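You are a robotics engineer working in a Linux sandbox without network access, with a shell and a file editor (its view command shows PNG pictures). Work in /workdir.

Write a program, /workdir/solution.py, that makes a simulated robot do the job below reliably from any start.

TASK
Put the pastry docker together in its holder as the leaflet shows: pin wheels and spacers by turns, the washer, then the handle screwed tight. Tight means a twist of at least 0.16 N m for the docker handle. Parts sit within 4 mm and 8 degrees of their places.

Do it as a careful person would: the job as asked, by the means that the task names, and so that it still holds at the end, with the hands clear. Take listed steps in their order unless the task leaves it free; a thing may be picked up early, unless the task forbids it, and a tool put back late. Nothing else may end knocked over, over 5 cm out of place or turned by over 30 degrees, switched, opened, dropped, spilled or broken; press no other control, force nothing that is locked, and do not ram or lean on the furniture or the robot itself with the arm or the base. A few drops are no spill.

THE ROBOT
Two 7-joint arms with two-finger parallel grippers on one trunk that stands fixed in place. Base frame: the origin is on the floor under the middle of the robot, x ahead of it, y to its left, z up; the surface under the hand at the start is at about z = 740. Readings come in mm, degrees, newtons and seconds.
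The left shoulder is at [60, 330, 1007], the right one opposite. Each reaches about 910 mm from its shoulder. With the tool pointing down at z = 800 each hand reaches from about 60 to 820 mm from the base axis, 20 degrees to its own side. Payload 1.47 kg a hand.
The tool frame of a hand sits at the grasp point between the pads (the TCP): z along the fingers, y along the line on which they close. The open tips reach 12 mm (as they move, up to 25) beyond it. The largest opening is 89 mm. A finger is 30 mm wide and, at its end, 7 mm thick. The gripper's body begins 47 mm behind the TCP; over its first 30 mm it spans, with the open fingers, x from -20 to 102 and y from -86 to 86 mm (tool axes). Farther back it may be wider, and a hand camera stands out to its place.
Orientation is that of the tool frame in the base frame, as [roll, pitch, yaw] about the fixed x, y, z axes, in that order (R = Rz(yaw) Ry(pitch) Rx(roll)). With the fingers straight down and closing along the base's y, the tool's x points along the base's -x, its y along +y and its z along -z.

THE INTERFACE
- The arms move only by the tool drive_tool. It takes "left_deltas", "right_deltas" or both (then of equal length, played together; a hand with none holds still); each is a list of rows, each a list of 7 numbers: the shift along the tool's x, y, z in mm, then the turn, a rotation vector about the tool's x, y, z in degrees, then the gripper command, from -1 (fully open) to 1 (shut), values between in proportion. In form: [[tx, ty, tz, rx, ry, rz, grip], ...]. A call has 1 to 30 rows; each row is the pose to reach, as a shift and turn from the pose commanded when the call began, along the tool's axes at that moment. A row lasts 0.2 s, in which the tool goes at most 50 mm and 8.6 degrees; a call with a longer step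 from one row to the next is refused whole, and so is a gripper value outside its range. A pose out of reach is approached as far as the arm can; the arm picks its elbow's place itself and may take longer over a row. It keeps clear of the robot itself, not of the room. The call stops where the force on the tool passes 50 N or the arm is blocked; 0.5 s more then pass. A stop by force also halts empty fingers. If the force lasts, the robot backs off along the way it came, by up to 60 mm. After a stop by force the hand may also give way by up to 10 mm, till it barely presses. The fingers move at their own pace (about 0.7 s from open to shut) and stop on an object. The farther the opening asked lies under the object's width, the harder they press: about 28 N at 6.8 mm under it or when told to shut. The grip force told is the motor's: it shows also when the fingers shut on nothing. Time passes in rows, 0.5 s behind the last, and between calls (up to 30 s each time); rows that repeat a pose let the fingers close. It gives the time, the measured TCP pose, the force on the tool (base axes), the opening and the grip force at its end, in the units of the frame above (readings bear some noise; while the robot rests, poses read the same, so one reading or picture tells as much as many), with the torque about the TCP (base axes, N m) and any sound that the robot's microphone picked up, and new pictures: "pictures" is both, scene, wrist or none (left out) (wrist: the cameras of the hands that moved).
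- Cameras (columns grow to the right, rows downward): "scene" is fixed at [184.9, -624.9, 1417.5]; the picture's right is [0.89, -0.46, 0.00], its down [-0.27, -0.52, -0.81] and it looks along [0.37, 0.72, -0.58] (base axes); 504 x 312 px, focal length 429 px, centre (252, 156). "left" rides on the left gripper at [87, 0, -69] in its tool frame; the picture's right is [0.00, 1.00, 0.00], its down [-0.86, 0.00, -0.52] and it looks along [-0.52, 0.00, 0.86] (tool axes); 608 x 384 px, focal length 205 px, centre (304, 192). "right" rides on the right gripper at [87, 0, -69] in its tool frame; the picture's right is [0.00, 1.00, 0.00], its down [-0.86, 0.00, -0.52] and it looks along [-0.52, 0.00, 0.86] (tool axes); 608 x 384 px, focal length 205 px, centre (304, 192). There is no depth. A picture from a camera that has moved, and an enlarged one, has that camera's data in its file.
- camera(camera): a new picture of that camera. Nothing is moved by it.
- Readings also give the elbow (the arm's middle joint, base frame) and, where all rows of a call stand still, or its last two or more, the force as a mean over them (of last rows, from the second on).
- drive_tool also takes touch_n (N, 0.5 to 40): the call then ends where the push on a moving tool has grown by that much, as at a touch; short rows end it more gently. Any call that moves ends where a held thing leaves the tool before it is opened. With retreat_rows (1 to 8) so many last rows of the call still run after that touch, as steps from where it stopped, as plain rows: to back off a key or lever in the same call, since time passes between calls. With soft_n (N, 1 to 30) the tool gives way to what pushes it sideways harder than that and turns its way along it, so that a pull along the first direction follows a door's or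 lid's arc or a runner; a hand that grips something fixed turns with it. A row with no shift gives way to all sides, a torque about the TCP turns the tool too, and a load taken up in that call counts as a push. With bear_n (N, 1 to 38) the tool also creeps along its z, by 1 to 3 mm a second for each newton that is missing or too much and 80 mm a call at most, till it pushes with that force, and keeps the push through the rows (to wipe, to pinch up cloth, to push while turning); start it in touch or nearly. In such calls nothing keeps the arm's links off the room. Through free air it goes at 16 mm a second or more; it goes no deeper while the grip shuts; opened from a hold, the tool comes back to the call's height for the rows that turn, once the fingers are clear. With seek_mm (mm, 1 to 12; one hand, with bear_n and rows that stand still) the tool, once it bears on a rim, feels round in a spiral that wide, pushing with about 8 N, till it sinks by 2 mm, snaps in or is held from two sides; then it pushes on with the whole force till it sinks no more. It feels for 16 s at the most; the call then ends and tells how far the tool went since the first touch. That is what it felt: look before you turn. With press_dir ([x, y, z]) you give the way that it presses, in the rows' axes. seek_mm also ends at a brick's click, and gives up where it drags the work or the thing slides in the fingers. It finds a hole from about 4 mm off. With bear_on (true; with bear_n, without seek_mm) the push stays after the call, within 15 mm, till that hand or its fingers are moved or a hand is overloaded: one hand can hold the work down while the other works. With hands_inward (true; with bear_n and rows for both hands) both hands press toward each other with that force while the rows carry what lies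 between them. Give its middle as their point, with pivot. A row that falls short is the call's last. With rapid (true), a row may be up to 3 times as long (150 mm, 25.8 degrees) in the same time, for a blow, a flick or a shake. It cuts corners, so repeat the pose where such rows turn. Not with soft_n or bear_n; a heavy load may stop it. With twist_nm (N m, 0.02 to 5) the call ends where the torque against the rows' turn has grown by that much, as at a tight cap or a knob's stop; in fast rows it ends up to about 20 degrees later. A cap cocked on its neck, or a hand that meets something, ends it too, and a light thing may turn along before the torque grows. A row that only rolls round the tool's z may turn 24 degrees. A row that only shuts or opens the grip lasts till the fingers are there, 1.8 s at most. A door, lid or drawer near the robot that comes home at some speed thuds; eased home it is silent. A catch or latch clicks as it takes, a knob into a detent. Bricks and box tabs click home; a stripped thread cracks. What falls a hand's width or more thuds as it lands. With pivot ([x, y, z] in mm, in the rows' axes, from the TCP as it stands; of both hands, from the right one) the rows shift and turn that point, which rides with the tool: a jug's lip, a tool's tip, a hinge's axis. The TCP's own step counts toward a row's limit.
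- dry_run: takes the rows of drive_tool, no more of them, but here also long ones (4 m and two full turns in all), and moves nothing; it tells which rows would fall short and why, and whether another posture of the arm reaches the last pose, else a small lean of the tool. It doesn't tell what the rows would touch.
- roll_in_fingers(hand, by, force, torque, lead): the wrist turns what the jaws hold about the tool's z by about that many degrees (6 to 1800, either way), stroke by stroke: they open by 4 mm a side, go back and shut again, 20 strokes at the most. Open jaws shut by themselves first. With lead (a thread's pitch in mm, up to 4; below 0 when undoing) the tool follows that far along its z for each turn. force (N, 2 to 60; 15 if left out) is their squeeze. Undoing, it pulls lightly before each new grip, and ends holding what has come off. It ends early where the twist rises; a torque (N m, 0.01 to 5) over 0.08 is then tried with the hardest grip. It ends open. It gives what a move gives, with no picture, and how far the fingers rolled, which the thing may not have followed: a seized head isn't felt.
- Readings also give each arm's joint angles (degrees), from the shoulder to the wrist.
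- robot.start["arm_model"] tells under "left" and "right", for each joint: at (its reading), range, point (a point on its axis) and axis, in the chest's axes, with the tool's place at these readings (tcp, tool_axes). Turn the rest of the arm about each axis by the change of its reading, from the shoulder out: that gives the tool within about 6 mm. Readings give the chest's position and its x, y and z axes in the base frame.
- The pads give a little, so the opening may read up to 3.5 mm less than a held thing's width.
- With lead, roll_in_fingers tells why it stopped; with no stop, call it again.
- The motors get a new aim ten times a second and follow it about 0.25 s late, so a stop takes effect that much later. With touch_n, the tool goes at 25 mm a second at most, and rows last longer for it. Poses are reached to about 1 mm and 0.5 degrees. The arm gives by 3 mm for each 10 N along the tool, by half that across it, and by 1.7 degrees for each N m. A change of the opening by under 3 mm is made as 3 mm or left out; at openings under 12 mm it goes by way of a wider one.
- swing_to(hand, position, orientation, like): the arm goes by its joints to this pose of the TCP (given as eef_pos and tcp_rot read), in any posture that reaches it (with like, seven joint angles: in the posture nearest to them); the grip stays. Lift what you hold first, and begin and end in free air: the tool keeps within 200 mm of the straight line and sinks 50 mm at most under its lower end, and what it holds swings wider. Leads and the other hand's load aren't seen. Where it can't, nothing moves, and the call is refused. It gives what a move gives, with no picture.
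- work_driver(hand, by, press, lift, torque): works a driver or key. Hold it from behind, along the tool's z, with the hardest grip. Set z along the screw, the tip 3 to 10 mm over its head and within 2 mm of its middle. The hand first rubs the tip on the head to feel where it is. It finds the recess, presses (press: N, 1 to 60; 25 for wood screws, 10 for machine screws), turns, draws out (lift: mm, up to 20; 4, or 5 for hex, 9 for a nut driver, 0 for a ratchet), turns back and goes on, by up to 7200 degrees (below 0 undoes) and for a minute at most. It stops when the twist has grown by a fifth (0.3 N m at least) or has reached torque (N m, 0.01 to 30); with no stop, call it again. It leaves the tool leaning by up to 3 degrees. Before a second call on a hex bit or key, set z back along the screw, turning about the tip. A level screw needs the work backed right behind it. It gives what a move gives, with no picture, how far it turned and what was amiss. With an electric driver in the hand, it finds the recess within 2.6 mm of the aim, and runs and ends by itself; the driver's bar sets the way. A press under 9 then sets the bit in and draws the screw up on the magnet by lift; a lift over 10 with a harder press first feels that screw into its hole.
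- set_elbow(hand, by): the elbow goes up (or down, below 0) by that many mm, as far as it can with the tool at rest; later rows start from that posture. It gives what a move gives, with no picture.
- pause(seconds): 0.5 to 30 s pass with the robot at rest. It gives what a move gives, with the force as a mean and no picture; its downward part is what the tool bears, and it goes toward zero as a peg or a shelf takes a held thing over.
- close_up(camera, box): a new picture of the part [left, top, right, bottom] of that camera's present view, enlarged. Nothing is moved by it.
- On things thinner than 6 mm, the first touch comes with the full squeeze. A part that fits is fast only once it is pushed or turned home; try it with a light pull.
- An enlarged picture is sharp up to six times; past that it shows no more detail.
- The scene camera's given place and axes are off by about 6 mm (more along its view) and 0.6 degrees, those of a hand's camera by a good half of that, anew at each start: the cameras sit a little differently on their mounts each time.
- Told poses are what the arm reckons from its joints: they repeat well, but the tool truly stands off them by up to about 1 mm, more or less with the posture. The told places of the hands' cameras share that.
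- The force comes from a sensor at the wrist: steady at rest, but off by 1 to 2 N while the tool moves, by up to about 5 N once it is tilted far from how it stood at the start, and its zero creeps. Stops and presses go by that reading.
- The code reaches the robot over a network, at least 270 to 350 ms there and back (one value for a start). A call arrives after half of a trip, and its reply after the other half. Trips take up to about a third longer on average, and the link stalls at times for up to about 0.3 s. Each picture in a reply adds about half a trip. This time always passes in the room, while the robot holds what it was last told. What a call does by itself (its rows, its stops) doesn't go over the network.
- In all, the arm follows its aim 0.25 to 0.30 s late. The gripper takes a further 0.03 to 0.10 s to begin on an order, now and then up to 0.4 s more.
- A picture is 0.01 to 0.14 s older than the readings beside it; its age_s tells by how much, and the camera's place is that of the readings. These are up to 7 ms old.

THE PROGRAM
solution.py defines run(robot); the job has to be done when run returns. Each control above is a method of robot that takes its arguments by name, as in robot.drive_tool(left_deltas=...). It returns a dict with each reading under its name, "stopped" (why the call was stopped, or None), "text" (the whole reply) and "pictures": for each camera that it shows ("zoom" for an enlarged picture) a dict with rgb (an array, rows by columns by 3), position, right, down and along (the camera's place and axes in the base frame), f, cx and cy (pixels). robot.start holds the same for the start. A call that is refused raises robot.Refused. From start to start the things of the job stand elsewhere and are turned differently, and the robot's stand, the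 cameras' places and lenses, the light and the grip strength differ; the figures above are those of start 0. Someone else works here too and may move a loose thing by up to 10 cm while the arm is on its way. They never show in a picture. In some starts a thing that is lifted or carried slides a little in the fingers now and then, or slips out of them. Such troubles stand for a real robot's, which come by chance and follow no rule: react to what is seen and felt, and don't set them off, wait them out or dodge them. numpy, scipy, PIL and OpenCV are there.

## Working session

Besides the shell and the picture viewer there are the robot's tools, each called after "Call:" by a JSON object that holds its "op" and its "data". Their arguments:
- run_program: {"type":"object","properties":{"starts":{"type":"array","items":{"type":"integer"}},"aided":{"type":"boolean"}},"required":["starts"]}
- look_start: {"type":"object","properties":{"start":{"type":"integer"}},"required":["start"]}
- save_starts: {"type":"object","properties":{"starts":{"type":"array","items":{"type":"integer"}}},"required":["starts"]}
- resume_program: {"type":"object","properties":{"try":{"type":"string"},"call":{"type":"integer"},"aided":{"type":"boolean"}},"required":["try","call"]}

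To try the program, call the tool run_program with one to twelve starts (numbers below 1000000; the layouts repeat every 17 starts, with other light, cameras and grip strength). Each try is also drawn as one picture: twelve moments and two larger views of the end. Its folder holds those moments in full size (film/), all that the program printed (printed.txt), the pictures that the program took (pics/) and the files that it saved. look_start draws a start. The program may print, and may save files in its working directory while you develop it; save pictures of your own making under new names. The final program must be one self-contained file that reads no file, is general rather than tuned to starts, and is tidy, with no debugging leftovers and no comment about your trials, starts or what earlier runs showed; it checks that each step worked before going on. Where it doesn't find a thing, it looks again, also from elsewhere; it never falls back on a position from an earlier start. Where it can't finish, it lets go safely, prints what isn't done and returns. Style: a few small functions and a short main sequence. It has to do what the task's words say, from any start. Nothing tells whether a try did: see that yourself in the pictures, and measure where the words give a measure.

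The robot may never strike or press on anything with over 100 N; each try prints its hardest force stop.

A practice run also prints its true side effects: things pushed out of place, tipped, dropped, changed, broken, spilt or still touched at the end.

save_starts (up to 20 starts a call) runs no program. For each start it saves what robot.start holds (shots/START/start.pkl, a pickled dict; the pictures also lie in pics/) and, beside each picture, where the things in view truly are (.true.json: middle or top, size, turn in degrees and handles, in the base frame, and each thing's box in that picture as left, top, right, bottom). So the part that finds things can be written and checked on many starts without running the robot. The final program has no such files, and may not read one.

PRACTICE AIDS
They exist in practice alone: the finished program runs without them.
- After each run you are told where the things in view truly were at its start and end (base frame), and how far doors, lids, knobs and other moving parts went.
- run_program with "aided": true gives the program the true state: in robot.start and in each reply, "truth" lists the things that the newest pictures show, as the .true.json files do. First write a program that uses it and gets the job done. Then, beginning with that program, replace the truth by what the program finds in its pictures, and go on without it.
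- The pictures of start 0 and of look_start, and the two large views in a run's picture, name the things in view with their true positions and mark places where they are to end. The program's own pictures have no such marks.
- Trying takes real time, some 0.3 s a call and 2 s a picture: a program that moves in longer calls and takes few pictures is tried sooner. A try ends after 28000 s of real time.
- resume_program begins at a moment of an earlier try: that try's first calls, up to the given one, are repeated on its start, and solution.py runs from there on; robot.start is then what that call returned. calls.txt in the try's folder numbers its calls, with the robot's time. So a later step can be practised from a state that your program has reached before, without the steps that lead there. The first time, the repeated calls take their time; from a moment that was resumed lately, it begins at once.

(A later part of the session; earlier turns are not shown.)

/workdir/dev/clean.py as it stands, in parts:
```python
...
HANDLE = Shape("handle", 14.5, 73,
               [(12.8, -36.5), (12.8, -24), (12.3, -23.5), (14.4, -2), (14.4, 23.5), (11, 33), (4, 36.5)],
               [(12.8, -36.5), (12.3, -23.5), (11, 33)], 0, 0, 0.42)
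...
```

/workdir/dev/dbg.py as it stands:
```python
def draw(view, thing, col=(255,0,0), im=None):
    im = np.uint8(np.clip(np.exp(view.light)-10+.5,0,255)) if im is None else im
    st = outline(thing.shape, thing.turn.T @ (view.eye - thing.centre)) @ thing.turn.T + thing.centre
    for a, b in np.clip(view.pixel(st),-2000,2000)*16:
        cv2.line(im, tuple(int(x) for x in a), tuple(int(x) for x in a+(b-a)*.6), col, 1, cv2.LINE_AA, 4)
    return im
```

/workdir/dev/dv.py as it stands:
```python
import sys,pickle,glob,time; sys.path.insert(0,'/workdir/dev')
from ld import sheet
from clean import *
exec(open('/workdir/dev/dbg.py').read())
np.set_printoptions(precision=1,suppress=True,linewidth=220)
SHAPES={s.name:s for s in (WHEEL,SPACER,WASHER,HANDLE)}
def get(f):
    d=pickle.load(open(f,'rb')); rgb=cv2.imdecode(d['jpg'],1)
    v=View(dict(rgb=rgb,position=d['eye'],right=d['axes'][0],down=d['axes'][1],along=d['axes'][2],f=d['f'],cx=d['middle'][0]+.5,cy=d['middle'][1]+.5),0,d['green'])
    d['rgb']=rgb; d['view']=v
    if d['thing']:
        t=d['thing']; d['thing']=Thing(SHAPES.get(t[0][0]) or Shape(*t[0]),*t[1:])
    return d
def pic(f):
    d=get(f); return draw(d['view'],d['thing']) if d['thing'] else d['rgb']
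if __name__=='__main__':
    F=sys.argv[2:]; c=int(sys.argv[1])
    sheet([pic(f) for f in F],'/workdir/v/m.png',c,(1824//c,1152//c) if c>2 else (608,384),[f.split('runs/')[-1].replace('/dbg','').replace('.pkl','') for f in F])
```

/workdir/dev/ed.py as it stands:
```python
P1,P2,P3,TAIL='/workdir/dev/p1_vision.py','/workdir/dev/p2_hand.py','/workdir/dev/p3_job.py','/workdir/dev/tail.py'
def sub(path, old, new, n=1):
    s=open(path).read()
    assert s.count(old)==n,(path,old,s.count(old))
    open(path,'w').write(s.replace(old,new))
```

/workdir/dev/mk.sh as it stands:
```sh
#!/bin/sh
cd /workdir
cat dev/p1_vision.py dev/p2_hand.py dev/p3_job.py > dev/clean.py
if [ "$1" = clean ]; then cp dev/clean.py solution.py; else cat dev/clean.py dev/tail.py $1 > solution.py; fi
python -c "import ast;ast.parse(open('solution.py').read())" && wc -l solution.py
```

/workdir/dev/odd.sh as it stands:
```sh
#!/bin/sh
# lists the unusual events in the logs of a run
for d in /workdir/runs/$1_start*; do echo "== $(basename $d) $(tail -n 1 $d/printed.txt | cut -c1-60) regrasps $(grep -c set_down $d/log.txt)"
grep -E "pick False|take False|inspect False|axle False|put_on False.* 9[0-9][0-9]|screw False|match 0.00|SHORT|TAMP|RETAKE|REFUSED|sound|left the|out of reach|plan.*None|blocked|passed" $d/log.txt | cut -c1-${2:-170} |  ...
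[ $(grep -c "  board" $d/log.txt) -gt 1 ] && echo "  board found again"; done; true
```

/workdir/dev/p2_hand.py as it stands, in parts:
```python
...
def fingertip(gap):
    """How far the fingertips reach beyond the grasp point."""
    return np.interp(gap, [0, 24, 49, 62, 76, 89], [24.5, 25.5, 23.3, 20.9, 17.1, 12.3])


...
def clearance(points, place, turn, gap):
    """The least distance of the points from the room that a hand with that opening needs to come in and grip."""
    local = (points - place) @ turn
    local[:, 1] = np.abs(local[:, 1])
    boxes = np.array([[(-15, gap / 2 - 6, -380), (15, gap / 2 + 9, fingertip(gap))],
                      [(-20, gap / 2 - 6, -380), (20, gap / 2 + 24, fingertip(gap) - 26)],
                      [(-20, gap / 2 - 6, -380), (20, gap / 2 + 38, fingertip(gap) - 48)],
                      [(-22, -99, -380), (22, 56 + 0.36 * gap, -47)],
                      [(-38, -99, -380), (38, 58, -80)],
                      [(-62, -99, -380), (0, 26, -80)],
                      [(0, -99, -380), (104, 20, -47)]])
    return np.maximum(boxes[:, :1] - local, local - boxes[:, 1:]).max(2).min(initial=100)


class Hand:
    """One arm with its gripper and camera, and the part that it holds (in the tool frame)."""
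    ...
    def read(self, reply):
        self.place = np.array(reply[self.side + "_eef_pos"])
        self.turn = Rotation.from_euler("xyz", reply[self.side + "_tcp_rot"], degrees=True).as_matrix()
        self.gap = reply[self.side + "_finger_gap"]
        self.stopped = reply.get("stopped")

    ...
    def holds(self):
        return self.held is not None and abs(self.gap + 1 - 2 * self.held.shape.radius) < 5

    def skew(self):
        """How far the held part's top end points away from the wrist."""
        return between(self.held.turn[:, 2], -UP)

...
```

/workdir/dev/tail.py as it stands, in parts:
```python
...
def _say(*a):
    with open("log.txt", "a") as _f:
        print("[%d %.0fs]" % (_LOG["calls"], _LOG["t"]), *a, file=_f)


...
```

View /workdir/v/m.png

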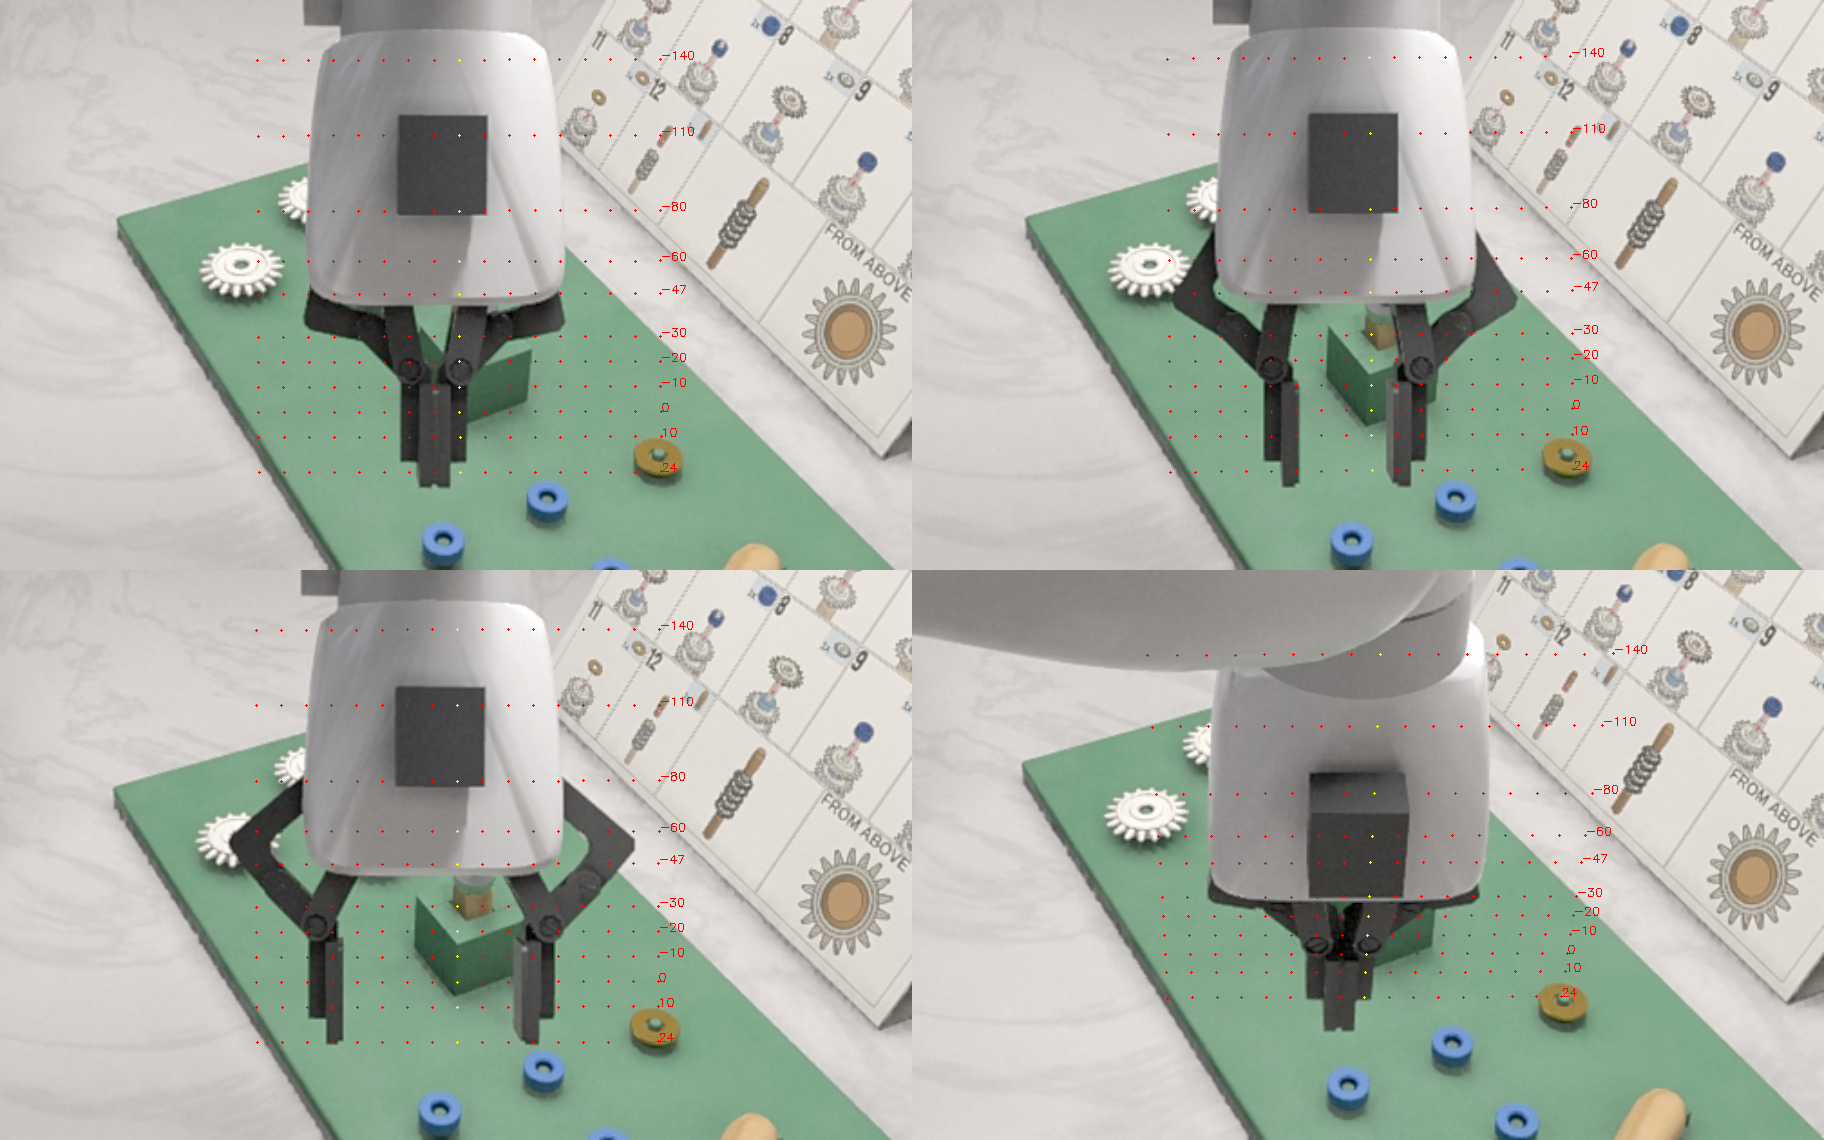

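```bash
cd /workdir/dev; python - <<'E'
from ed import *
sub(P2,'''                      [(-20, gap / 2 - 6, -380), (20, gap / 2 + 24, fingertip(gap) - 26)],
                      [(-20, gap / 2 - 6, -380), (20, gap / 2 + 38, fingertip(gap) - 48)],
                      [(-22, -99, -380), (22, 56 + 0.36 * gap, -47)],
                      [(-38, -99, -380), (38, 58, -80)],
                      [(-62, -99, -380), (0, 26, -80)],
''','''                      [(-20, gap / 2 - 6, -380), (20, gap / 2 + 32, fingertip(gap) - 38)],
                      [(-22, -99, -380), (22, 54 + 0.4 * gap, -36 - 0.13 * gap)],
                      [(-38, -99, -380), (38, 55, -80)],
                      [(-62, -99, -380), (0, 21, -80)],
''')
E
cat > x_drop.py <<'E'

# ---- emulated drops
_D = dict(count=None, plan=None)
_drive, _pick0, _run1 = Hand.drive, pick, run
def pick(bench, hand, thing, choice):
    r = _pick0(bench, hand, thing, choice)
    key = len(bench.stack)
    _D["count"] = None
    if r and _D["plan"].get(key) and (thing.shape is not HANDLE or hand.skew() < 10 or _D["rng"].random() < 0.4):
        _D["plan"][key] -= 1
        _D["count"] = int(_D["rng"].integers(*_D["rows"]))
    return r
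def _dr(self, rows, **options):
    if _D["count"] is None or not self.holds() or options:
        if options: _D["count"] = None
        return _drive(self, rows, **options)
    if _D["count"] >= len(rows):
        _D["count"] -= len(rows)
        return _drive(self, rows, **options)
    k, _D["count"] = _D["count"], None
    rows = [list(map(float, r)) for r in rows][:k + 2]
    rows += [rows[-1]] * (k + 2 - len(rows))
    loose = max(-1.0, 1 - (self.gap + 16) / 44.4)
    rows = [r + [1.0 if i < k else loose] for i, r in enumerate(rows)] + [rows[-1] + [loose]] * 2 + [rows[-1] + [1.0]] * 5
    self.read(self.robot.drive_tool(**{self.side + "_deltas": rows}))
    self.stopped = "emulated"
    _say("  DROPPED", self.held.shape.name, "at", self.place - _D["bench"].tip, "gap", self.gap)
Hand.drive = _dr
_survey = survey
def survey(bench):
    _D["bench"] = bench
    _survey(bench)
def run(robot):
    rng = _D["rng"] = np.random.default_rng(int(abs(robot.start["pictures"]["scene"]["position"][0] * 1000)) + int(robot.start["pictures"]["scene"]["rgb"].sum()))
    _D["plan"] = {int(rng.choice([2, 4, 6, 8])): 1, int(rng.choice([1, 3, 5, 7])): 1, 9: 1, 10: 1}
    _D["rows"] = (5, 13)
    _run1(robot)
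E
cd ..; sed -i 's/TAMP|RETAKE/TAMP|DRAG|DROPPED|RETAKE/' dev/odd.sh; dev/mk.sh dev/x_drop.py; python dev/t22.py | grep -E "NONE|^\(5|^\(6"
```

```text
1126 solution.py
(590, -20) pin wheel
(590, -20) spacer
   0 38:NONE                50:dl(75,45,-1)        63:dl(75,35,-1)        78:gl(60,16,0)         98:gl(75,16,0)        
(590, -20) washer
(640, -70) pin wheel
(640, -70) spacer
   0 38:NONE                50:dl(90,45,-1)        63:dl(90,45,-1)        78:dl(90,35,-1)        98:dl(105,35,-1)      
(640, -70) washer
   0 41:NONE                53:dl(90,45,-1)        66:dl(90,35,-1)        81:dl(90,35,-1)        101:dl(105,35,-1)     
```

Call:
{"op": "run_program", "data": {"starts": [0,1,2,3,15,5,9,12], "aided": true}}

```text
start 0: the program ran to its end; ended at 868 s after 514 calls; force stops 0; side effects: none; picture: runs/015_start0/film.png
truly, at the start (base frame, mm): pin wheel middle [675.0, 195.0, 767.0], turned -90.0 degrees; spacer middle [505.0, -130.0, 764.0], turned -90.0 degrees; pin wheel middle [675.0, 95.0, 767.0], turned -83.0 degrees; spacer middle [505.0, -195.0, 764.0], turned -90.0 degrees; pin wheel middle [585.0, 195.0, 767.0], turned -76.0 degrees; spacer middle [575.0, -130.0, 764.0], turned -90.0 degrees; pin wheel middle [585.0, 95.0, 767.0], turned -69.0 degrees; spacer middle [575.0, -195.0, 764.0], turned -90.0 degrees; pin wheel middle [502.0, 145.0, 767.0], turned -62.0 degrees; brass washer middle [655.0, -130.0, 764.0], turned -90.0 degrees; docker handle middle [626.0, -240.0, 768.0], turned 120.0 degrees; docker axle middle [590.0, -20.0, 844.0], turned -90.0 degrees; green prep board middle [590.0, -20.0, 770.0], turned -90.0 degrees
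truly, at the end (base frame, mm): pin wheel middle [590.0, -20.0, 832.0], turned -90.0 degrees; pin wheel middle [590.0, -20.0, 871.0], turned -83.0 degrees; pin wheel middle [590.0, -20.0, 852.0], turned -75.0 degrees; pin wheel middle [590.0, -20.0, 891.0], turned -69.0 degrees; pin wheel middle [590.0, -20.0, 911.0], turned -93.0 degrees; brass washer middle [692.0, -240.0, 769.0], turned 115.0 degrees; docker handle middle [626.0, -240.0, 768.0], turned 120.0 degrees; docker axle middle [590.0, -20.0, 844.0], turned -90.0 degrees
Not finished: the washer could not be picked up. Still to be fitted: washer, handle.

start 1: the program ran to its end; ended at 677 s after 326 calls; force stops 0; side effects: none; picture: runs/015_start1/film.png
truly, at the start (base frame, mm): pin wheel middle [675.0, 245.0, 767.0], turned -90.0 degrees; spacer middle [505.0, -80.0, 764.0], turned -90.0 degrees; pin wheel middle [675.0, 145.0, 767.0], turned -83.0 degrees; spacer middle [505.0, -145.0, 764.0], turned -90.0 degrees; pin wheel middle [585.0, 245.0, 767.0], turned -76.0 degrees; spacer middle [575.0, -80.0, 764.0], turned -90.0 degrees; pin wheel middle [585.0, 145.0, 767.0], turned -69.0 degrees; spacer middle [575.0, -145.0, 764.0], turned -90.0 degrees; pin wheel middle [502.0, 195.0, 767.0], turned -62.0 degrees; brass washer middle [655.0, -80.0, 764.0], turned -90.0 degrees; docker handle middle [700.0, -137.0, 768.0], turned 76.0 degrees; docker axle middle [590.0, 30.0, 844.0], turned -90.0 degrees; green prep board middle [590.0, 30.0, 770.0], turned -90.0 degrees
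truly, at the end (base frame, mm): pin wheel middle [590.0, 29.0, 892.0], turned -95.0 degrees; pin wheel middle [590.0, 30.0, 832.0], turned -91.0 degrees; pin wheel middle [585.0, 245.0, 767.0], turned -76.0 degrees; pin wheel middle [590.0, 30.0, 852.0], turned -70.0 degrees; spacer middle [574.0, -15.0, 760.0], turned -173.0 degrees; pin wheel middle [590.0, 30.0, 872.0], turned -66.0 degrees; brass washer middle [655.0, -80.0, 764.0], turned -90.0 degrees; docker handle middle [700.0, -137.0, 768.0], turned 76.0 degrees; docker axle middle [590.0, 30.0, 844.0], turned -90.0 degrees
Not finished: the spacer could not be picked up. Still to be fitted: spacer, pin wheel, washer, handle.

start 2: the program ran to its end; ended at 844 s after 424 calls; force stops 0; side effects: none; picture: runs/015_start2/film.png
truly, at the start (base frame, mm): pin wheel middle [725.0, 195.0, 767.0], turned -90.0 degrees; spacer middle [555.0, -130.0, 764.0], turned -90.0 degrees; pin wheel middle [725.0, 95.0, 767.0], turned -83.0 degrees; spacer middle [555.0, -195.0, 764.0], turned -90.0 degrees; pin wheel middle [635.0, 195.0, 767.0], turned -76.0 degrees; spacer middle [625.0, -130.0, 764.0], turned -90.0 degrees; pin wheel middle [635.0, 95.0, 767.0], turned -69.0 degrees; spacer middle [625.0, -195.0, 764.0], turned -90.0 degrees; pin wheel middle [552.0, 145.0, 767.0], turned -62.0 degrees; brass washer middle [705.0, -130.0, 764.0], turned -90.0 degrees; docker handle middle [745.0, -241.0, 769.0], turned 102.0 degrees
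truly, at the end (base frame, mm): pin wheel middle [640.0, -20.0, 871.0], turned -88.0 degrees; pin wheel middle [640.0, -20.0, 832.0], turned -88.0 degrees; pin wheel middle [640.0, -20.0, 911.0], turned -82.0 degrees; pin wheel middle [640.0, -20.0, 852.0], turned -72.0 degrees; spacer middle [640.0, -20.0, 901.0], turned -100.0 degrees; pin wheel middle [640.0, -20.0, 891.0], turned -160.0 degrees; brass washer middle [640.0, -20.0, 917.0], turned 137.0 degrees; docker handle middle [640.0, -20.0, 957.0], turned 67.0 degrees; docker axle middle [640.0, -20.0, 844.0], turned -91.0 degrees
The pastry docker is put together and its handle is tight.

start 3: the program ran to its end; ended at 804 s after 386 calls; force stops 0; side effects: none; picture: runs/015_start3/film.png
truly, at the start (base frame, mm): pin wheel middle [675.0, 95.0, 767.0], turned -90.0 degrees; spacer middle [505.0, -230.0, 764.0], turned -90.0 degrees; pin wheel middle [675.0, -5.0, 767.0], turned -83.0 degrees; spacer middle [505.0, -295.0, 764.0], turned -90.0 degrees; pin wheel middle [585.0, 95.0, 767.0], turned -76.0 degrees; spacer middle [575.0, -230.0, 764.0], turned -90.0 degrees; pin wheel middle [585.0, -5.0, 767.0], turned -69.0 degrees; spacer middle [573.0, -295.0, 764.0], turned -91.0 degrees; pin wheel middle [502.0, 45.0, 767.0], turned -62.0 degrees; brass washer middle [655.0, -230.0, 764.0], turned -90.0 degrees; docker handle middle [599.0, -287.0, 768.0], turned -176.0 degrees; docker axle middle [590.0, -120.0, 844.0], turned -90.0 degrees
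truly, at the end (base frame, mm): pin wheel middle [590.0, -121.0, 891.0], turned -91.0 degrees; pin wheel middle [590.0, -121.0, 832.0], turned -84.0 degrees; pin wheel middle [590.0, -120.0, 911.0], turned -67.0 degrees; pin wheel middle [590.0, -120.0, 852.0], turned -79.0 degrees; spacer middle [590.0, -121.0, 901.0], turned 179.0 degrees; pin wheel middle [590.0, -120.0, 871.0], turned -63.0 degrees; brass washer middle [590.0, -120.0, 917.0], turned -91.0 degrees; docker handle middle [590.0, -120.0, 957.0], turned -157.0 degrees; docker axle middle [590.0, -120.0, 844.0], turned -91.0 degrees; green prep board middle [590.0, -120.0, 770.0], turned -90.0 degrees
The pastry docker is put together and its handle is tight.

start 15: the program ran to its end; ended at 849 s after 403 calls; force stops 0; side effects: none; picture: runs/015_start15/film.png
truly, at the start (base frame, mm): pin wheel middle [675.0, 295.0, 767.0], turned -90.0 degrees; spacer middle [505.0, -30.0, 764.0], turned -90.0 degrees; pin wheel middle [675.0, 195.0, 767.0], turned -83.0 degrees; spacer middle [505.0, -95.0, 764.0], turned -90.0 degrees; pin wheel middle [585.0, 295.0, 767.0], turned -76.0 degrees; spacer middle [575.0, -30.0, 764.0], turned -90.0 degrees; pin wheel middle [585.0, 195.0, 767.0], turned -69.0 degrees; spacer middle [575.0, -95.0, 764.0], turned -90.0 degrees; pin wheel middle [502.0, 245.0, 767.0], turned -62.0 degrees; brass washer middle [655.0, -30.0, 764.0], turned -90.0 degrees; docker handle middle [661.0, -76.0, 769.0], turned 32.0 degrees
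truly, at the end (base frame, mm): pin wheel middle [590.0, 80.0, 891.0], turned -91.0 degrees; pin wheel middle [590.0, 80.0, 871.0], turned -83.0 degrees; spacer middle [590.0, 80.0, 901.0], turned 158.0 degrees; pin wheel middle [590.0, 80.0, 911.0], turned -75.0 degrees; pin wheel middle [590.0, 80.0, 852.0], turned -68.0 degrees; pin wheel middle [590.0, 80.0, 832.0], turned -64.0 degrees; brass washer middle [590.0, 80.0, 917.0], turned -115.0 degrees; docker handle middle [590.0, 80.0, 957.0], turned -117.0 degrees; docker axle middle [590.0, 80.0, 844.0], turned -91.0 degrees; green prep board middle [590.0, 80.0, 770.0], turned -90.0 degrees
The pastry docker is put together and its handle is tight.

start 5: the program ran to its end; ended at 616 s after 354 calls; force stops 0; side effects: none; picture: runs/015_start5/film.png
truly, at the start (base frame, mm): pin wheel middle [675.0, 195.0, 767.0], turned -90.0 degrees; spacer middle [505.0, -130.0, 764.0], turned -90.0 degrees; pin wheel middle [675.0, 95.0, 767.0], turned -83.0 degrees; spacer middle [505.0, -195.0, 764.0], turned -90.0 degrees; pin wheel middle [585.0, 195.0, 767.0], turned -76.0 degrees; spacer middle [575.0, -130.0, 764.0], turned -90.0 degrees; pin wheel middle [585.0, 95.0, 767.0], turned -69.0 degrees; spacer middle [575.0, -195.0, 764.0], turned -90.0 degrees; pin wheel middle [502.0, 145.0, 767.0], turned -62.0 degrees; brass washer middle [655.0, -130.0, 764.0], turned -90.0 degrees; docker handle middle [725.0, -177.0, 768.0], turned 37.0 degrees; docker axle middle [590.0, -20.0, 844.0], turned -90.0 degrees; green prep board middle [590.0, -20.0, 770.0], turned -90.0 degrees
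truly, at the end (base frame, mm): pin wheel middle [590.0, -20.0, 872.0], turned -88.0 degrees; spacer middle [233.0, -65.0, 751.0], turned 76.0 degrees; pin wheel middle [591.0, -20.0, 832.0], turned -90.0 degrees; pin wheel middle [611.0, 64.0, 762.0], turned -61.0 degrees; pin wheel middle [558.0, 53.0, 760.0], turned -132.0 degrees; spacer middle [590.0, -21.0, 882.0], turned -110.0 degrees; pin wheel middle [590.0, -20.0, 852.0], turned -63.0 degrees; brass washer middle [655.0, -130.0, 764.0], turned -90.0 degrees; docker handle middle [725.0, -177.0, 768.0], turned 37.0 degrees; docker axle middle [590.0, -20.0, 844.0], turned -90.0 degrees
Not finished: the pin wheel could not be picked up. Still to be fitted: pin wheel, spacer, pin wheel, washer, handle.

start 9: the program ran to its end; ended at 727 s after 351 calls; force stops 0; side effects: none; picture: runs/015_start9/film.png
truly, at the start (base frame, mm): pin wheel middle [675.0, 95.0, 767.0], turned -90.0 degrees; spacer middle [505.0, -230.0, 764.0], turned -90.0 degrees; pin wheel middle [675.0, -5.0, 767.0], turned -83.0 degrees; spacer middle [505.0, -295.0, 764.0], turned -90.0 degrees; pin wheel middle [585.0, 95.0, 767.0], turned -76.0 degrees; spacer middle [575.0, -230.0, 764.0], turned -90.0 degrees; pin wheel middle [585.0, -5.0, 767.0], turned -69.0 degrees; spacer middle [575.0, -295.0, 764.0], turned -90.0 degrees; pin wheel middle [502.0, 45.0, 767.0], turned -62.0 degrees; brass washer middle [655.0, -230.0, 764.0], turned -90.0 degrees; docker handle middle [700.0, -351.0, 768.0], turned -173.0 degrees; docker axle middle [590.0, -120.0, 844.0], turned -90.0 degrees; green prep board middle [590.0, -120.0, 770.0], turned -90.0 degrees
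truly, at the end (base frame, mm): pin wheel middle [590.0, -121.0, 911.0], turned -99.0 degrees; pin wheel middle [590.0, -121.0, 891.0], turned -56.0 degrees; pin wheel middle [590.0, -121.0, 832.0], turned -75.0 degrees; pin wheel middle [590.0, -121.0, 871.0], turned -102.0 degrees; spacer middle [590.0, -121.0, 901.0], turned 156.0 degrees; pin wheel middle [590.0, -121.0, 852.0], turned -61.0 degrees; brass washer middle [591.0, -121.0, 917.0], turned -90.0 degrees; docker handle middle [590.0, -120.0, 957.0], turned -20.0 degrees; docker axle middle [590.0, -120.0, 844.0], turned -90.0 degrees; green prep board middle [590.0, -120.0, 770.0], turned -90.0 degrees
The pastry docker is put together and its handle is tight.

start 12: the program ran to its end; ended at 337 s after 194 calls; force stops 0; side effects: none; picture: runs/015_start12/film.png
truly, at the start (base frame, mm): pin wheel middle [675.0, 195.0, 767.0], turned -90.0 degrees; spacer middle [505.0, -130.0, 764.0], turned -90.0 degrees; pin wheel middle [675.0, 95.0, 767.0], turned -83.0 degrees; spacer middle [505.0, -195.0, 764.0], turned -90.0 degrees; pin wheel middle [585.0, 195.0, 767.0], turned -76.0 degrees; spacer middle [575.0, -130.0, 764.0], turned -90.0 degrees; pin wheel middle [585.0, 95.0, 767.0], turned -69.0 degrees; spacer middle [575.0, -195.0, 764.0], turned -90.0 degrees; pin wheel middle [502.0, 145.0, 767.0], turned -62.0 degrees; brass washer middle [655.0, -130.0, 764.0], turned -90.0 degrees; docker handle middle [665.0, -230.0, 791.0], turned -90.0 degrees; docker axle middle [590.0, -20.0, 844.0], turned -90.0 degrees; green prep board middle [590.0, -20.0, 770.0], turned -90.0 degrees
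truly, at the end (base frame, mm): pin wheel middle [589.0, -20.0, 832.0], turned -90.0 degrees; pin wheel middle [590.0, -20.0, 872.0], turned -78.0 degrees; spacer middle [590.0, -20.0, 882.0], turned -105.0 degrees; pin wheel middle [598.0, 34.0, 765.0], turned 122.0 degrees; pin wheel middle [590.0, 75.0, 768.0], turned -84.0 degrees; spacer middle [575.0, -195.0, 764.0], turned -90.0 degrees; pin wheel middle [590.0, -20.0, 852.0], turned -62.0 degrees; brass washer middle [655.0, -130.0, 764.0], turned -90.0 degrees; docker handle middle [665.0, -230.0, 791.0], turned -90.0 degrees; docker axle middle [590.0, -20.0, 844.0], turned -90.0 degrees
Not finished: no pin wheel was found within reach. Still to be fitted: pin wheel, spacer, pin wheel, washer, handle.
```

```bash
cd /workdir; for s in 0 1; do echo == $s; grep -n -E "DROPPED|DRAG|plan_drag|pick False|take False|RING" runs/015_start$s/log.txt | cut -c1-190 | head -50; done
```

```text
== 0
13:[37 64s] RING 1 pin wheel cpu 9
23:[60 103s] RING 2 spacer cpu 14
29:[72 127s]   DROPPED pin wheel at [-14.5  13.9  33.9] gap 0.0
40:[100 173s] RING 3 pin wheel cpu 26
50:[123 210s] RING 4 spacer cpu 31
60:[145 251s] RING 5 pin wheel cpu 38
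72:[168 292s] RING 6 spacer cpu 44
83:[190 333s] RING 7 pin wheel cpu 50
92:[206 360s]   DROPPED spacer at [-0.3 -0.5 28.8] gap 0.0
105:[232 401s] RING 8 spacer cpu 59
116:[257 443s] RING 9 pin wheel cpu 65
123:[270 468s]   DROPPED washer at [ 15.2 -20.9  38.5] gap 0.0
132:[281 476s]   plan_drag right (315, 25, -1)
134:[289 500s]   DRAG [ 690.5 -113.9  832.3]
149:[329 563s]   pick False gap 41.9
154:[348 591s]   pick False gap 41.9
159:[367 621s]   pick False gap 41.9
164:[386 647s]   pick False gap 42.5
169:[406 679s]   pick False gap 42.5
174:[426 713s]   pick False gap 41.9
179:[446 745s]   pick False gap 42.5
185:[472 801s]   pick False gap 41.9
190:[491 825s]   pick False gap 41.6
195:[510 856s]   pick False gap 42.5
== 1
14:[37 65s] RING 1 pin wheel cpu 9
24:[60 107s] RING 2 spacer cpu 17
34:[82 146s] RING 3 pin wheel cpu 24
44:[105 186s] RING 4 spacer cpu 32
53:[127 223s] RING 5 pin wheel cpu 39
64:[150 264s] RING 6 spacer cpu 47
74:[172 304s] RING 7 pin wheel cpu 53
81:[185 328s]   DROPPED spacer at [ -4.5 -54.1  41.6] gap 0.0
89:[195 336s]   plan_drag right (255, 35, -1)
91:[204 366s]   DRAG [ 549.7 -104.5  826. ]
97:[213 382s]   plan_drag right (255, 35, -1)
100:[217 400s]   DRAG [561.  -62.7 951.8]
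106:[226 415s]   plan_drag right (255, 35, -1)
109:[230 433s]   DRAG [561.8 -63.6 952.1]
115:[239 448s]   plan_drag right (255, 35, -1)
118:[243 467s]   DRAG [561.3 -62.8 949.5]
124:[252 481s]   plan_drag right (255, 35, -1)
127:[256 498s]   DRAG [561.6 -63.6 950.4]
133:[265 514s]   plan_drag right (255, 35, -1)
136:[269 531s]   DRAG [560.9 -62.4 942.1]
142:[278 547s]   plan_drag right (255, 35, -1)
145:[282 564s]   DRAG [561.  -63.5 950. ]
151:[291 578s]   plan_drag right (255, 35, -1)
154:[295 596s]   DRAG [561.4 -64.2 951.3]
160:[304 611s]   plan_drag right (255, 35, -1)
163:[308 629s]   DRAG [561.7 -63.3 952.9]
169:[317 644s]   plan_drag right (255, 35, -1)
172:[321 662s]   DRAG [561.1 -63.1 952. ]
```

```bash
cd /workdir; for s in 5 12; do echo == $s; awk '/RING 6/{f=1} f' runs/015_start$s/log.txt | cut -c1-190 | head -36; done; for s in 2 3 15 9 5 12; do echo == $s;  grep -E "DROPPED|DRAG|pick False|take False" runs/015_start$s/log.txt | cut -c1-150 | head -12; done
```

```text
== 5
[186 313s] RING 6 spacer cpu 47
[189 314s]   recognise pin wheel [583.5 193.9 766. ] -> pin wheel [583.6 195.2 769.1] tilt 0.0 az 0 match 0.55 err [-1.4  0.2  2.1] truetilt 0
[189 314s]   plan left (90, 0, 0)
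[195 330s]   take True [585.1 195.9 777.3] gap 54.7 pin wheel [584.5 196.  768. ] tilt 0.4 az 55 match 0.50 err [-0.5  1.   1. ] truetilt 0
[196 331s]   pick True gap 54.7
[198 337s]     drive_tool left [588.7, 29.7, 968.6] gap 0.0 ['heard: thud']
[198 337s]   DROPPED pin wheel at [-1.8 49.8 36.6] gap 0.0
[198 337s]   put_on False [588.7  29.7 968.6]
[201 340s]   on_axle False pin wheel [589.3 -16.2 875.3] tilt 0.9 az -174 match 0.31 err [-0.7  3.8  3.3] truetilt 0
[207 346s]   recognise pin wheel [569.5  56.9 766. ] -> pin wheel [568.9  55.2 762.1] tilt 0.0 az 0 match 0.37 err [-1.1  1.2  2.1] truetilt 180
[207 346s]   pegs 580 [591.5  87.8 766. ]
[207 346s]   plan left (90, 16, 0)
[213 361s]     drive_tool left [570.0, 63.7, 790.7] gap 68.7 ['stopped in row 11 (left hand): the force on the tool changed by as much as was asked; the commanded pose now l']
[215 364s]   pick False gap 68.7
[222 371s]   recognise pin wheel [567.5  55.9 766. ] -> pin wheel [566.9  53.4 761.2] tilt 0.0 az 0 match 0.40 err [-1.1  0.4  1.2] truetilt 180
[222 371s]   pegs 561 [590.7  86.3 766. ]
[222 371s]   plan left (60, 16, 0)
[228 389s]     drive_tool left [571.5, 59.5, 790.1] gap 69.4 ['stopped in row 10 (left hand): the force on the tool changed by as much as was asked; the commanded pose now l']
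[230 391s]   pick False gap 68.7
[237 399s]   recognise pin wheel [564.5  56.9 766. ] -> pin wheel [564.5  55.4 763.2] tilt 0.0 az 0 match 0.39 err [-0.5  1.4  3.2] truetilt 180
[237 399s]   pegs 552 [590.2  87.6 766. ]
[237 399s]   plan left (105, 16, 0)
[243 414s]     drive_tool left [563.0, 62.9, 791.7] gap 69.4 ['stopped in row 9 (left hand): the force on the tool changed by as much as was asked; the commanded pose now li']
[245 416s]   pick False gap 68.7
[252 426s]   recognise pin wheel [564.5  55.9 766. ] -> pin wheel [564.4  51.9 759.5] tilt 1.4 az 56 match 0.39 err [-0.6 -1.1 -0.5] truetilt 180
[252 426s]   pegs 592 [590.8  87.  766. ]
[252 426s]   plan left (60, 16, -6)
[258 442s]     drive_tool left [566.6, 54.8, 789.4] gap 68.7 ['stopped in row 9 (left hand): the force on the tool changed by as much as was asked; the commanded pose now li']
[260 445s]   pick False gap 68.7
[267 454s]   recognise pin wheel [605.5  66.9 766. ] -> pin wheel [603.9  66.4 765.1] tilt 10.6 az 7 match 0.51 err [-1.1  0.4  1.1] truetilt 11
[267 454s]   pegs 346 [578.7  87.3 766. ]
[267 454s]   plan left (105, 8, 0)
[273 470s]     drive_tool left [604.1, 68.9, 785.4] gap 68.7 ['stopped in row 11 (left hand): the force on the tool changed by as much as was asked; the commanded pose now l']
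[275 474s]   pick False gap 68.7
[282 481s]   recognise pin wheel [606.5  66.9 766. ] -> pin wheel [605.1  66.3 765.3] tilt 10.3 az 11 match 0.51 err [-0.9  0.3  1.3] truetilt 10
[282 481s]   pegs 334 [579.3  87.3 766. ]
== 12
[168 298s] RING 6 spacer cpu 44
== 2
[117 197s]   DROPPED pin wheel at [  0.3 -12.6  36.3] gap 0.0
[204 352s]   DROPPED spacer at [  -9.2 -114.8   42.1] gap 0.0
[268 460s]   DROPPED washer at [ 30.6 -52.4  40.2] gap 0.0
[339 583s]   DROPPED handle at [ -4.1 -26.4  64.7] gap 0.0
== 3
[207 363s]   DROPPED pin wheel at [ -3.9 153.2  40.5] gap 0.0
[252 441s]   DROPPED washer at [-0.3  0.1 20.3] gap 7.8
[301 537s]   DROPPED handle at [ -11.7 -124.8   54.2] gap 0.0
== 15
[140 246s]   DROPPED spacer at [-14.9 -26.1  43.1] gap 0.0
[159 285s]   DRAG [541.2 -56.8 847.7]
[268 484s]   DROPPED washer at [ 31.3 -50.8  39.3] gap 0.0
[314 563s]   DROPPED handle at [  59.5 -156.    42.4] gap 0.0
== 9
[71 123s]   DROPPED pin wheel at [31.2 74.9 38.6] gap 0.0
[201 344s]   DROPPED spacer at [ 1.   5.9 39.7] gap 0.0
[282 498s]   DROPPED washer at [-0.5 -1.  21.2] gap 7.6
[335 595s]   DROPPED handle at [-1.1 -0.  52.4] gap 27.5
== 5
[67 117s]   DROPPED spacer at [ 0.9  6.4 40.7] gap 0.0
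[198 337s]   DROPPED pin wheel at [-1.8 49.8 36.6] gap 0.0
[215 364s]   pick False gap 68.7
[230 391s]   pick False gap 68.7
[245 416s]   pick False gap 68.7
[260 445s]   pick False gap 68.7
[275 474s]   pick False gap 68.7
[290 502s]   pick False gap 68.7
[305 530s]   pick False gap 68.7
[320 555s]   pick False gap 68.7
[335 581s]   pick False gap 68.7
[350 609s]   pick False gap 68.7
== 12
[72 130s]   DROPPED pin wheel at [  1.  -15.7  32.5] gap 0.0
```

```bash
cd /workdir; sed -n 123,160p runs/015_start0/log.txt | cut -c1-200; echo; sed -n 81,101p runs/015_start1/log.txt | cut -c1-230; echo; sed -n 25,45p runs/015_start12/log.txt | cut -c1-200; ls runs/015_start12/dbg | tail -n 14; python dev/dv.py 3 runs/015_start0/dbg/281_rec.pkl $(ls runs/015_start0/dbg/3[12]*_rec.pkl | head -1) $(ls runs/015_start1/dbg/19*_rec.pkl | tail -n 1) $(ls runs/015_start1/dbg/21*_rec.pkl | tail -n 1) runs/015_start5/dbg/207_rec.pkl runs/015_start5/dbg/267_rec.pkl $(ls runs/015_start12/dbg/*look_left.pkl | tail -n 6 | head -3)
```

```text
[270 468s]   DROPPED washer at [ 15.2 -20.9  38.5] gap 0.0
[270 468s]   put_on False [605.9 -40.7 970.5]
[273 471s]   on_axle False washer [591.2 -27.4 922.1] tilt 8.0 az 47 match 0.28 err [-44.8  30.6 166.1] truetilt 0
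[279 476s]   recognise washer [632.7 -65.8 766. ] -> washer [634.3 -57.5 755.7] tilt 0.0 az 0 match 0.77 err [-1.7  0.5 -0.3] truetilt 0
[280 476s]   recognise handle [ 643.3 -227.5  766. ] -> handle [ 625.1 -239.8  767.4] tilt 88.0 az 27 match 0.66 err [-0.9  0.2 -0.6] truetilt 89
[281 476s]   recognise handle [633.3 -63.5 766. ] -> None
[281 476s]   pegs 59 [613.8 -36.2 766. ]
[281 476s]   plan right None
[281 476s]   plan left None
[281 476s]   plan_drag right (315, 25, -1)
[286 493s]     drive_tool right [643.9, -66.7, 781.5] gap 0.0 ['stopped in row 7 (right hand): the force on the tool changed by as much as was asked; the commanded pose now l']
[289 500s]   DRAG [ 690.5 -113.9  832.3]
[296 508s]   recognise washer [659.7 -92.8 766. ] -> washer [663.  -85.4 756. ] tilt 0.0 az 0 match 0.77 err [-1.   0.6  0. ] truetilt 0
[297 508s]   recognise handle [ 625.  -242.4  766. ] -> handle [ 625.2 -239.7  767.8] tilt 88.4 az 27 match 0.64 err [-0.8  0.3 -0.2] truetilt 89
[298 508s]   recognise handle [662.  -89.4 766. ] -> None
[298 508s]   pegs 305 [ 647.7 -126.8  766. ]
[298 508s]   plan right (270, 0, 0)
[305 528s]   take True [665.7 -85.9 780.5] gap 29.5 washer [664.3 -85.9 756.1] tilt 0.0 az 0 match 0.80 err [0.3 0.1 0.1] truetilt 0
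[306 530s]   pick True gap 29.5
[308 534s]     drive_tool right [602.6, -24.2, 976.8] gap 0.0 ['heard: thud', 'stopped in row 3 (right hand): the held thing left the tool; the commanded pose is now the measured one']
[308 534s]   put_on False [602.6 -24.2 976.8]
[311 537s]   on_axle False washer [591.1 -29.  924.1] tilt 10.9 az 7 match 0.32 err [-100.9  211.   155.1] truetilt 90
[325 555s]   recognise washer [ 693.7 -239.8  766. ] -> washer [ 690.8 -239.7  766.9] tilt 29.4 az 57 match 0.52 err [-1.2  0.3 -2.1] truetilt 90
[326 555s]   recognise handle [ 633.8 -235.7  766. ] -> handle [ 625.6 -239.7  766.8] tilt 88.8 az 27 match 0.66 err [-0.4  0.3 -1.2] truetilt 89
[326 555s]   pegs 9 [ 680.  -228.4  766. ]
[326 555s]   plan right (255, 0, 0)
[329 563s]   pick False gap 41.9
[344 580s]   recognise washer [ 692.7 -239.8  766. ] -> washer [ 690.3 -239.6  767.5] tilt 29.4 az 58 match 0.53 err [-1.7  0.4 -1.5] truetilt 90
[345 580s]   recognise handle [ 634.3 -235.6  766. ] -> handle [ 624.8 -239.8  767.8] tilt 89.2 az 27 match 0.68 err [-1.2  0.2 -0.2] truetilt 89
[345 580s]   pegs 7 [ 680.2 -228.2  766. ]
[345 580s]   plan right (60, 0, 0)
[348 591s]   pick False gap 41.9
[363 612s]   recognise washer [ 693.7 -239.8  766. ] -> washer [ 690.3 -239.6  767. ] tilt 29.6 az 57 match 0.52 err [-1.7  0.4 -2. ] truetilt 90
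[364 612s]   recognise handle [ 634.3 -235.6  766. ] -> handle [ 624.7 -239.8  767.9] tilt 89.7 az 27 match 0.67 err [-1.3  0.2 -0.1] truetilt 89
[364 612s]   pegs 9 [ 679.7 -228.3  766. ]
[364 612s]   plan right (315, 0, 0)
[367 621s]   pick False gap 41.9
[382 638s]   recognise washer [ 692.7 -239.8  766. ] -> washer [ 690.5 -239.4  766.9] tilt 29.2 az 57 match 0.53 err [-1.5  0.6 -2.1] truetilt 90

[185 328s]   DROPPED spacer at [ -4.5 -54.1  41.6] gap 0.0
[185 328s]   put_on False [585.9 -23.9 973.6]
[188 331s]   on_axle False spacer [591.   31.6 889. ] tilt 2.7 az 93 match 0.30 err [1.  1.6 7. ] truetilt 0
[194 336s]   recognise spacer [574.4 -16.8 766. ] -> spacer [574.  -16.  760.7] tilt 0.0 az 0 match 0.58 err [ 1.  -1.   0.7] truetilt 180
[195 336s]   recognise handle [ 697. -135.  766.] -> handle [ 699.8 -138.1  769.7] tilt 88.3 az 166 match 0.69 err [-0.2 -1.1  1.7] truetilt 89
[195 336s]   pegs 69 [606.   15.5 766. ]
[195 336s]   plan right None
[195 336s]   plan left None
[195 336s]   plan_drag right (255, 35, -1)
[201 360s]     drive_tool right [568.9, -32.3, 787.7] gap 0.0 ['stopped in row 8 (right hand): the force on the tool changed by as much as was asked; the commanded pose now l']
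[204 366s]   DRAG [ 549.7 -104.5  826. ]
[212 382s]   recognise spacer [575.4 -16.8 766. ] -> spacer [574.7 -16.  760.6] tilt 0.0 az 0 match 0.60 err [ 0.7 -1.   0.6] truetilt 180
[213 382s]   recognise handle [ 696.7 -135.   766. ] -> handle [ 699.4 -138.2  770.4] tilt 87.7 az 167 match 0.69 err [-0.6 -1.2  2.4] truetilt 89
[213 382s]   pegs 74 [604.7  19.4 766. ]
[213 382s]   plan right None
[213 382s]   plan left None
[213 382s]   plan_drag right (255, 35, -1)
[217 400s]     drive_tool right [561.0, -62.7, 951.8] gap 0.0 ['right hand out of reach, approached as far as the arm can: row 1 (row 1: joint 3, 7 at its end (1 is at the sh']
[217 400s]     SHORT right [561.3 -63.7 837.2] [561.  -62.7 951.8] turn off 0.4
[217 400s]   DRAG [561.  -62.7 951.8]
[225 415s]   recognise spacer [575.4 -16.8 766. ] -> spacer [574.7 -15.7 760.3] tilt 0.0 az 0 match 0.59 err [ 0.7 -0.7  0.3] truetilt 180

[63 106s]   plan left (90, 0, 0)
[69 122s]   take True [586.1 196.1 777.5] gap 54.7 pin wheel [585.8 196.4 769.5] tilt 0.0 az 0 match 0.47 err [0.8 1.4 2.5] truetilt 0
[70 124s]   pick True gap 54.7
[72 130s]     drive_tool left [591.9, -35.5, 964.5] gap 0.0 ['heard: thud']
[72 130s]   DROPPED pin wheel at [  1.  -15.7  32.5] gap 0.0
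[72 130s]   put_on False [591.9 -35.5 964.5]
[75 133s]   on_axle False pin wheel [590.3 -15.7 837.7] tilt 1.1 az -177 match 0.31 err [1.3 4.3 5.7] truetilt 0
[81 139s]   recognise pin wheel [500.9 144.2 766. ] -> pin wheel [503.3 146.9 771.8] tilt 0.0 az 0 match 0.47 err [1.3 1.9 4.8] truetilt 0
[81 139s]   plan left (90, 0, 0)
[87 156s]   take True [503.2 145.7 777.9] gap 56.6 pin wheel [502.9 146.3 769.5] tilt 0.0 az 88 match 0.49 err [0.9 1.3 2.5] truetilt 0
[88 158s]   pick True gap 56.6
[91 162s]   inspect True gap 56.6 pin wheel [593.  -36.6 954.3] tilt 1.2 az 145 match 0.40 err [1.  0.4 1.3] truetilt 1 [-0.4  0.3  9.8]
[92 162s]   axle True axle [591.1 -20.2 932. ] tilt 0.7 az -51 match 0.65 err [ 1.1 -0.2 88. ] truetilt 0
[95 171s]   put_on True [590.  -19.9 893.4]
[99 176s]   on_axle True pin wheel [590.8 -19.  852.9] tilt 0.8 az 124 match 0.37 err [0.8 1.  0.9] truetilt 0
[100 179s] RING 3 pin wheel cpu 26
[103 180s]   recognise spacer [ 575.1 -128.2  766. ] -> spacer [ 575.3 -129.3  766.1] tilt 0.0 az 0 match 0.58 err [0.3 0.7 2.1] truetilt 0
[104 180s]   recognise handle [ 676.3 -218.3  766. ] -> handle [ 665.  -229.1  792.4] tilt 0.3 az -53 match 0.71 err [-0.   0.9  1.4] truetilt 0
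[104 180s]   plan right (270, 0, 0)
[110 195s]   take True [ 575.4 -130.4  781.5] gap 23.9 spacer [ 575.7 -130.3  765. ] tilt 0.0 az 0 match 0.70 err [ 0.7 -0.3  1. ] truetilt 0
[111 197s]   pick True gap 23.9
160_axle.pkl
167_seat.pkl
170_look_left.pkl
172_look_right.pkl
174_look_left.pkl
176_look_right.pkl
178_look_left.pkl
180_look_right.pkl
182_look_left.pkl
184_look_right.pkl
186_look_left.pkl
188_look_right.pkl
190_look_left.pkl
192_look_right.pkl
```

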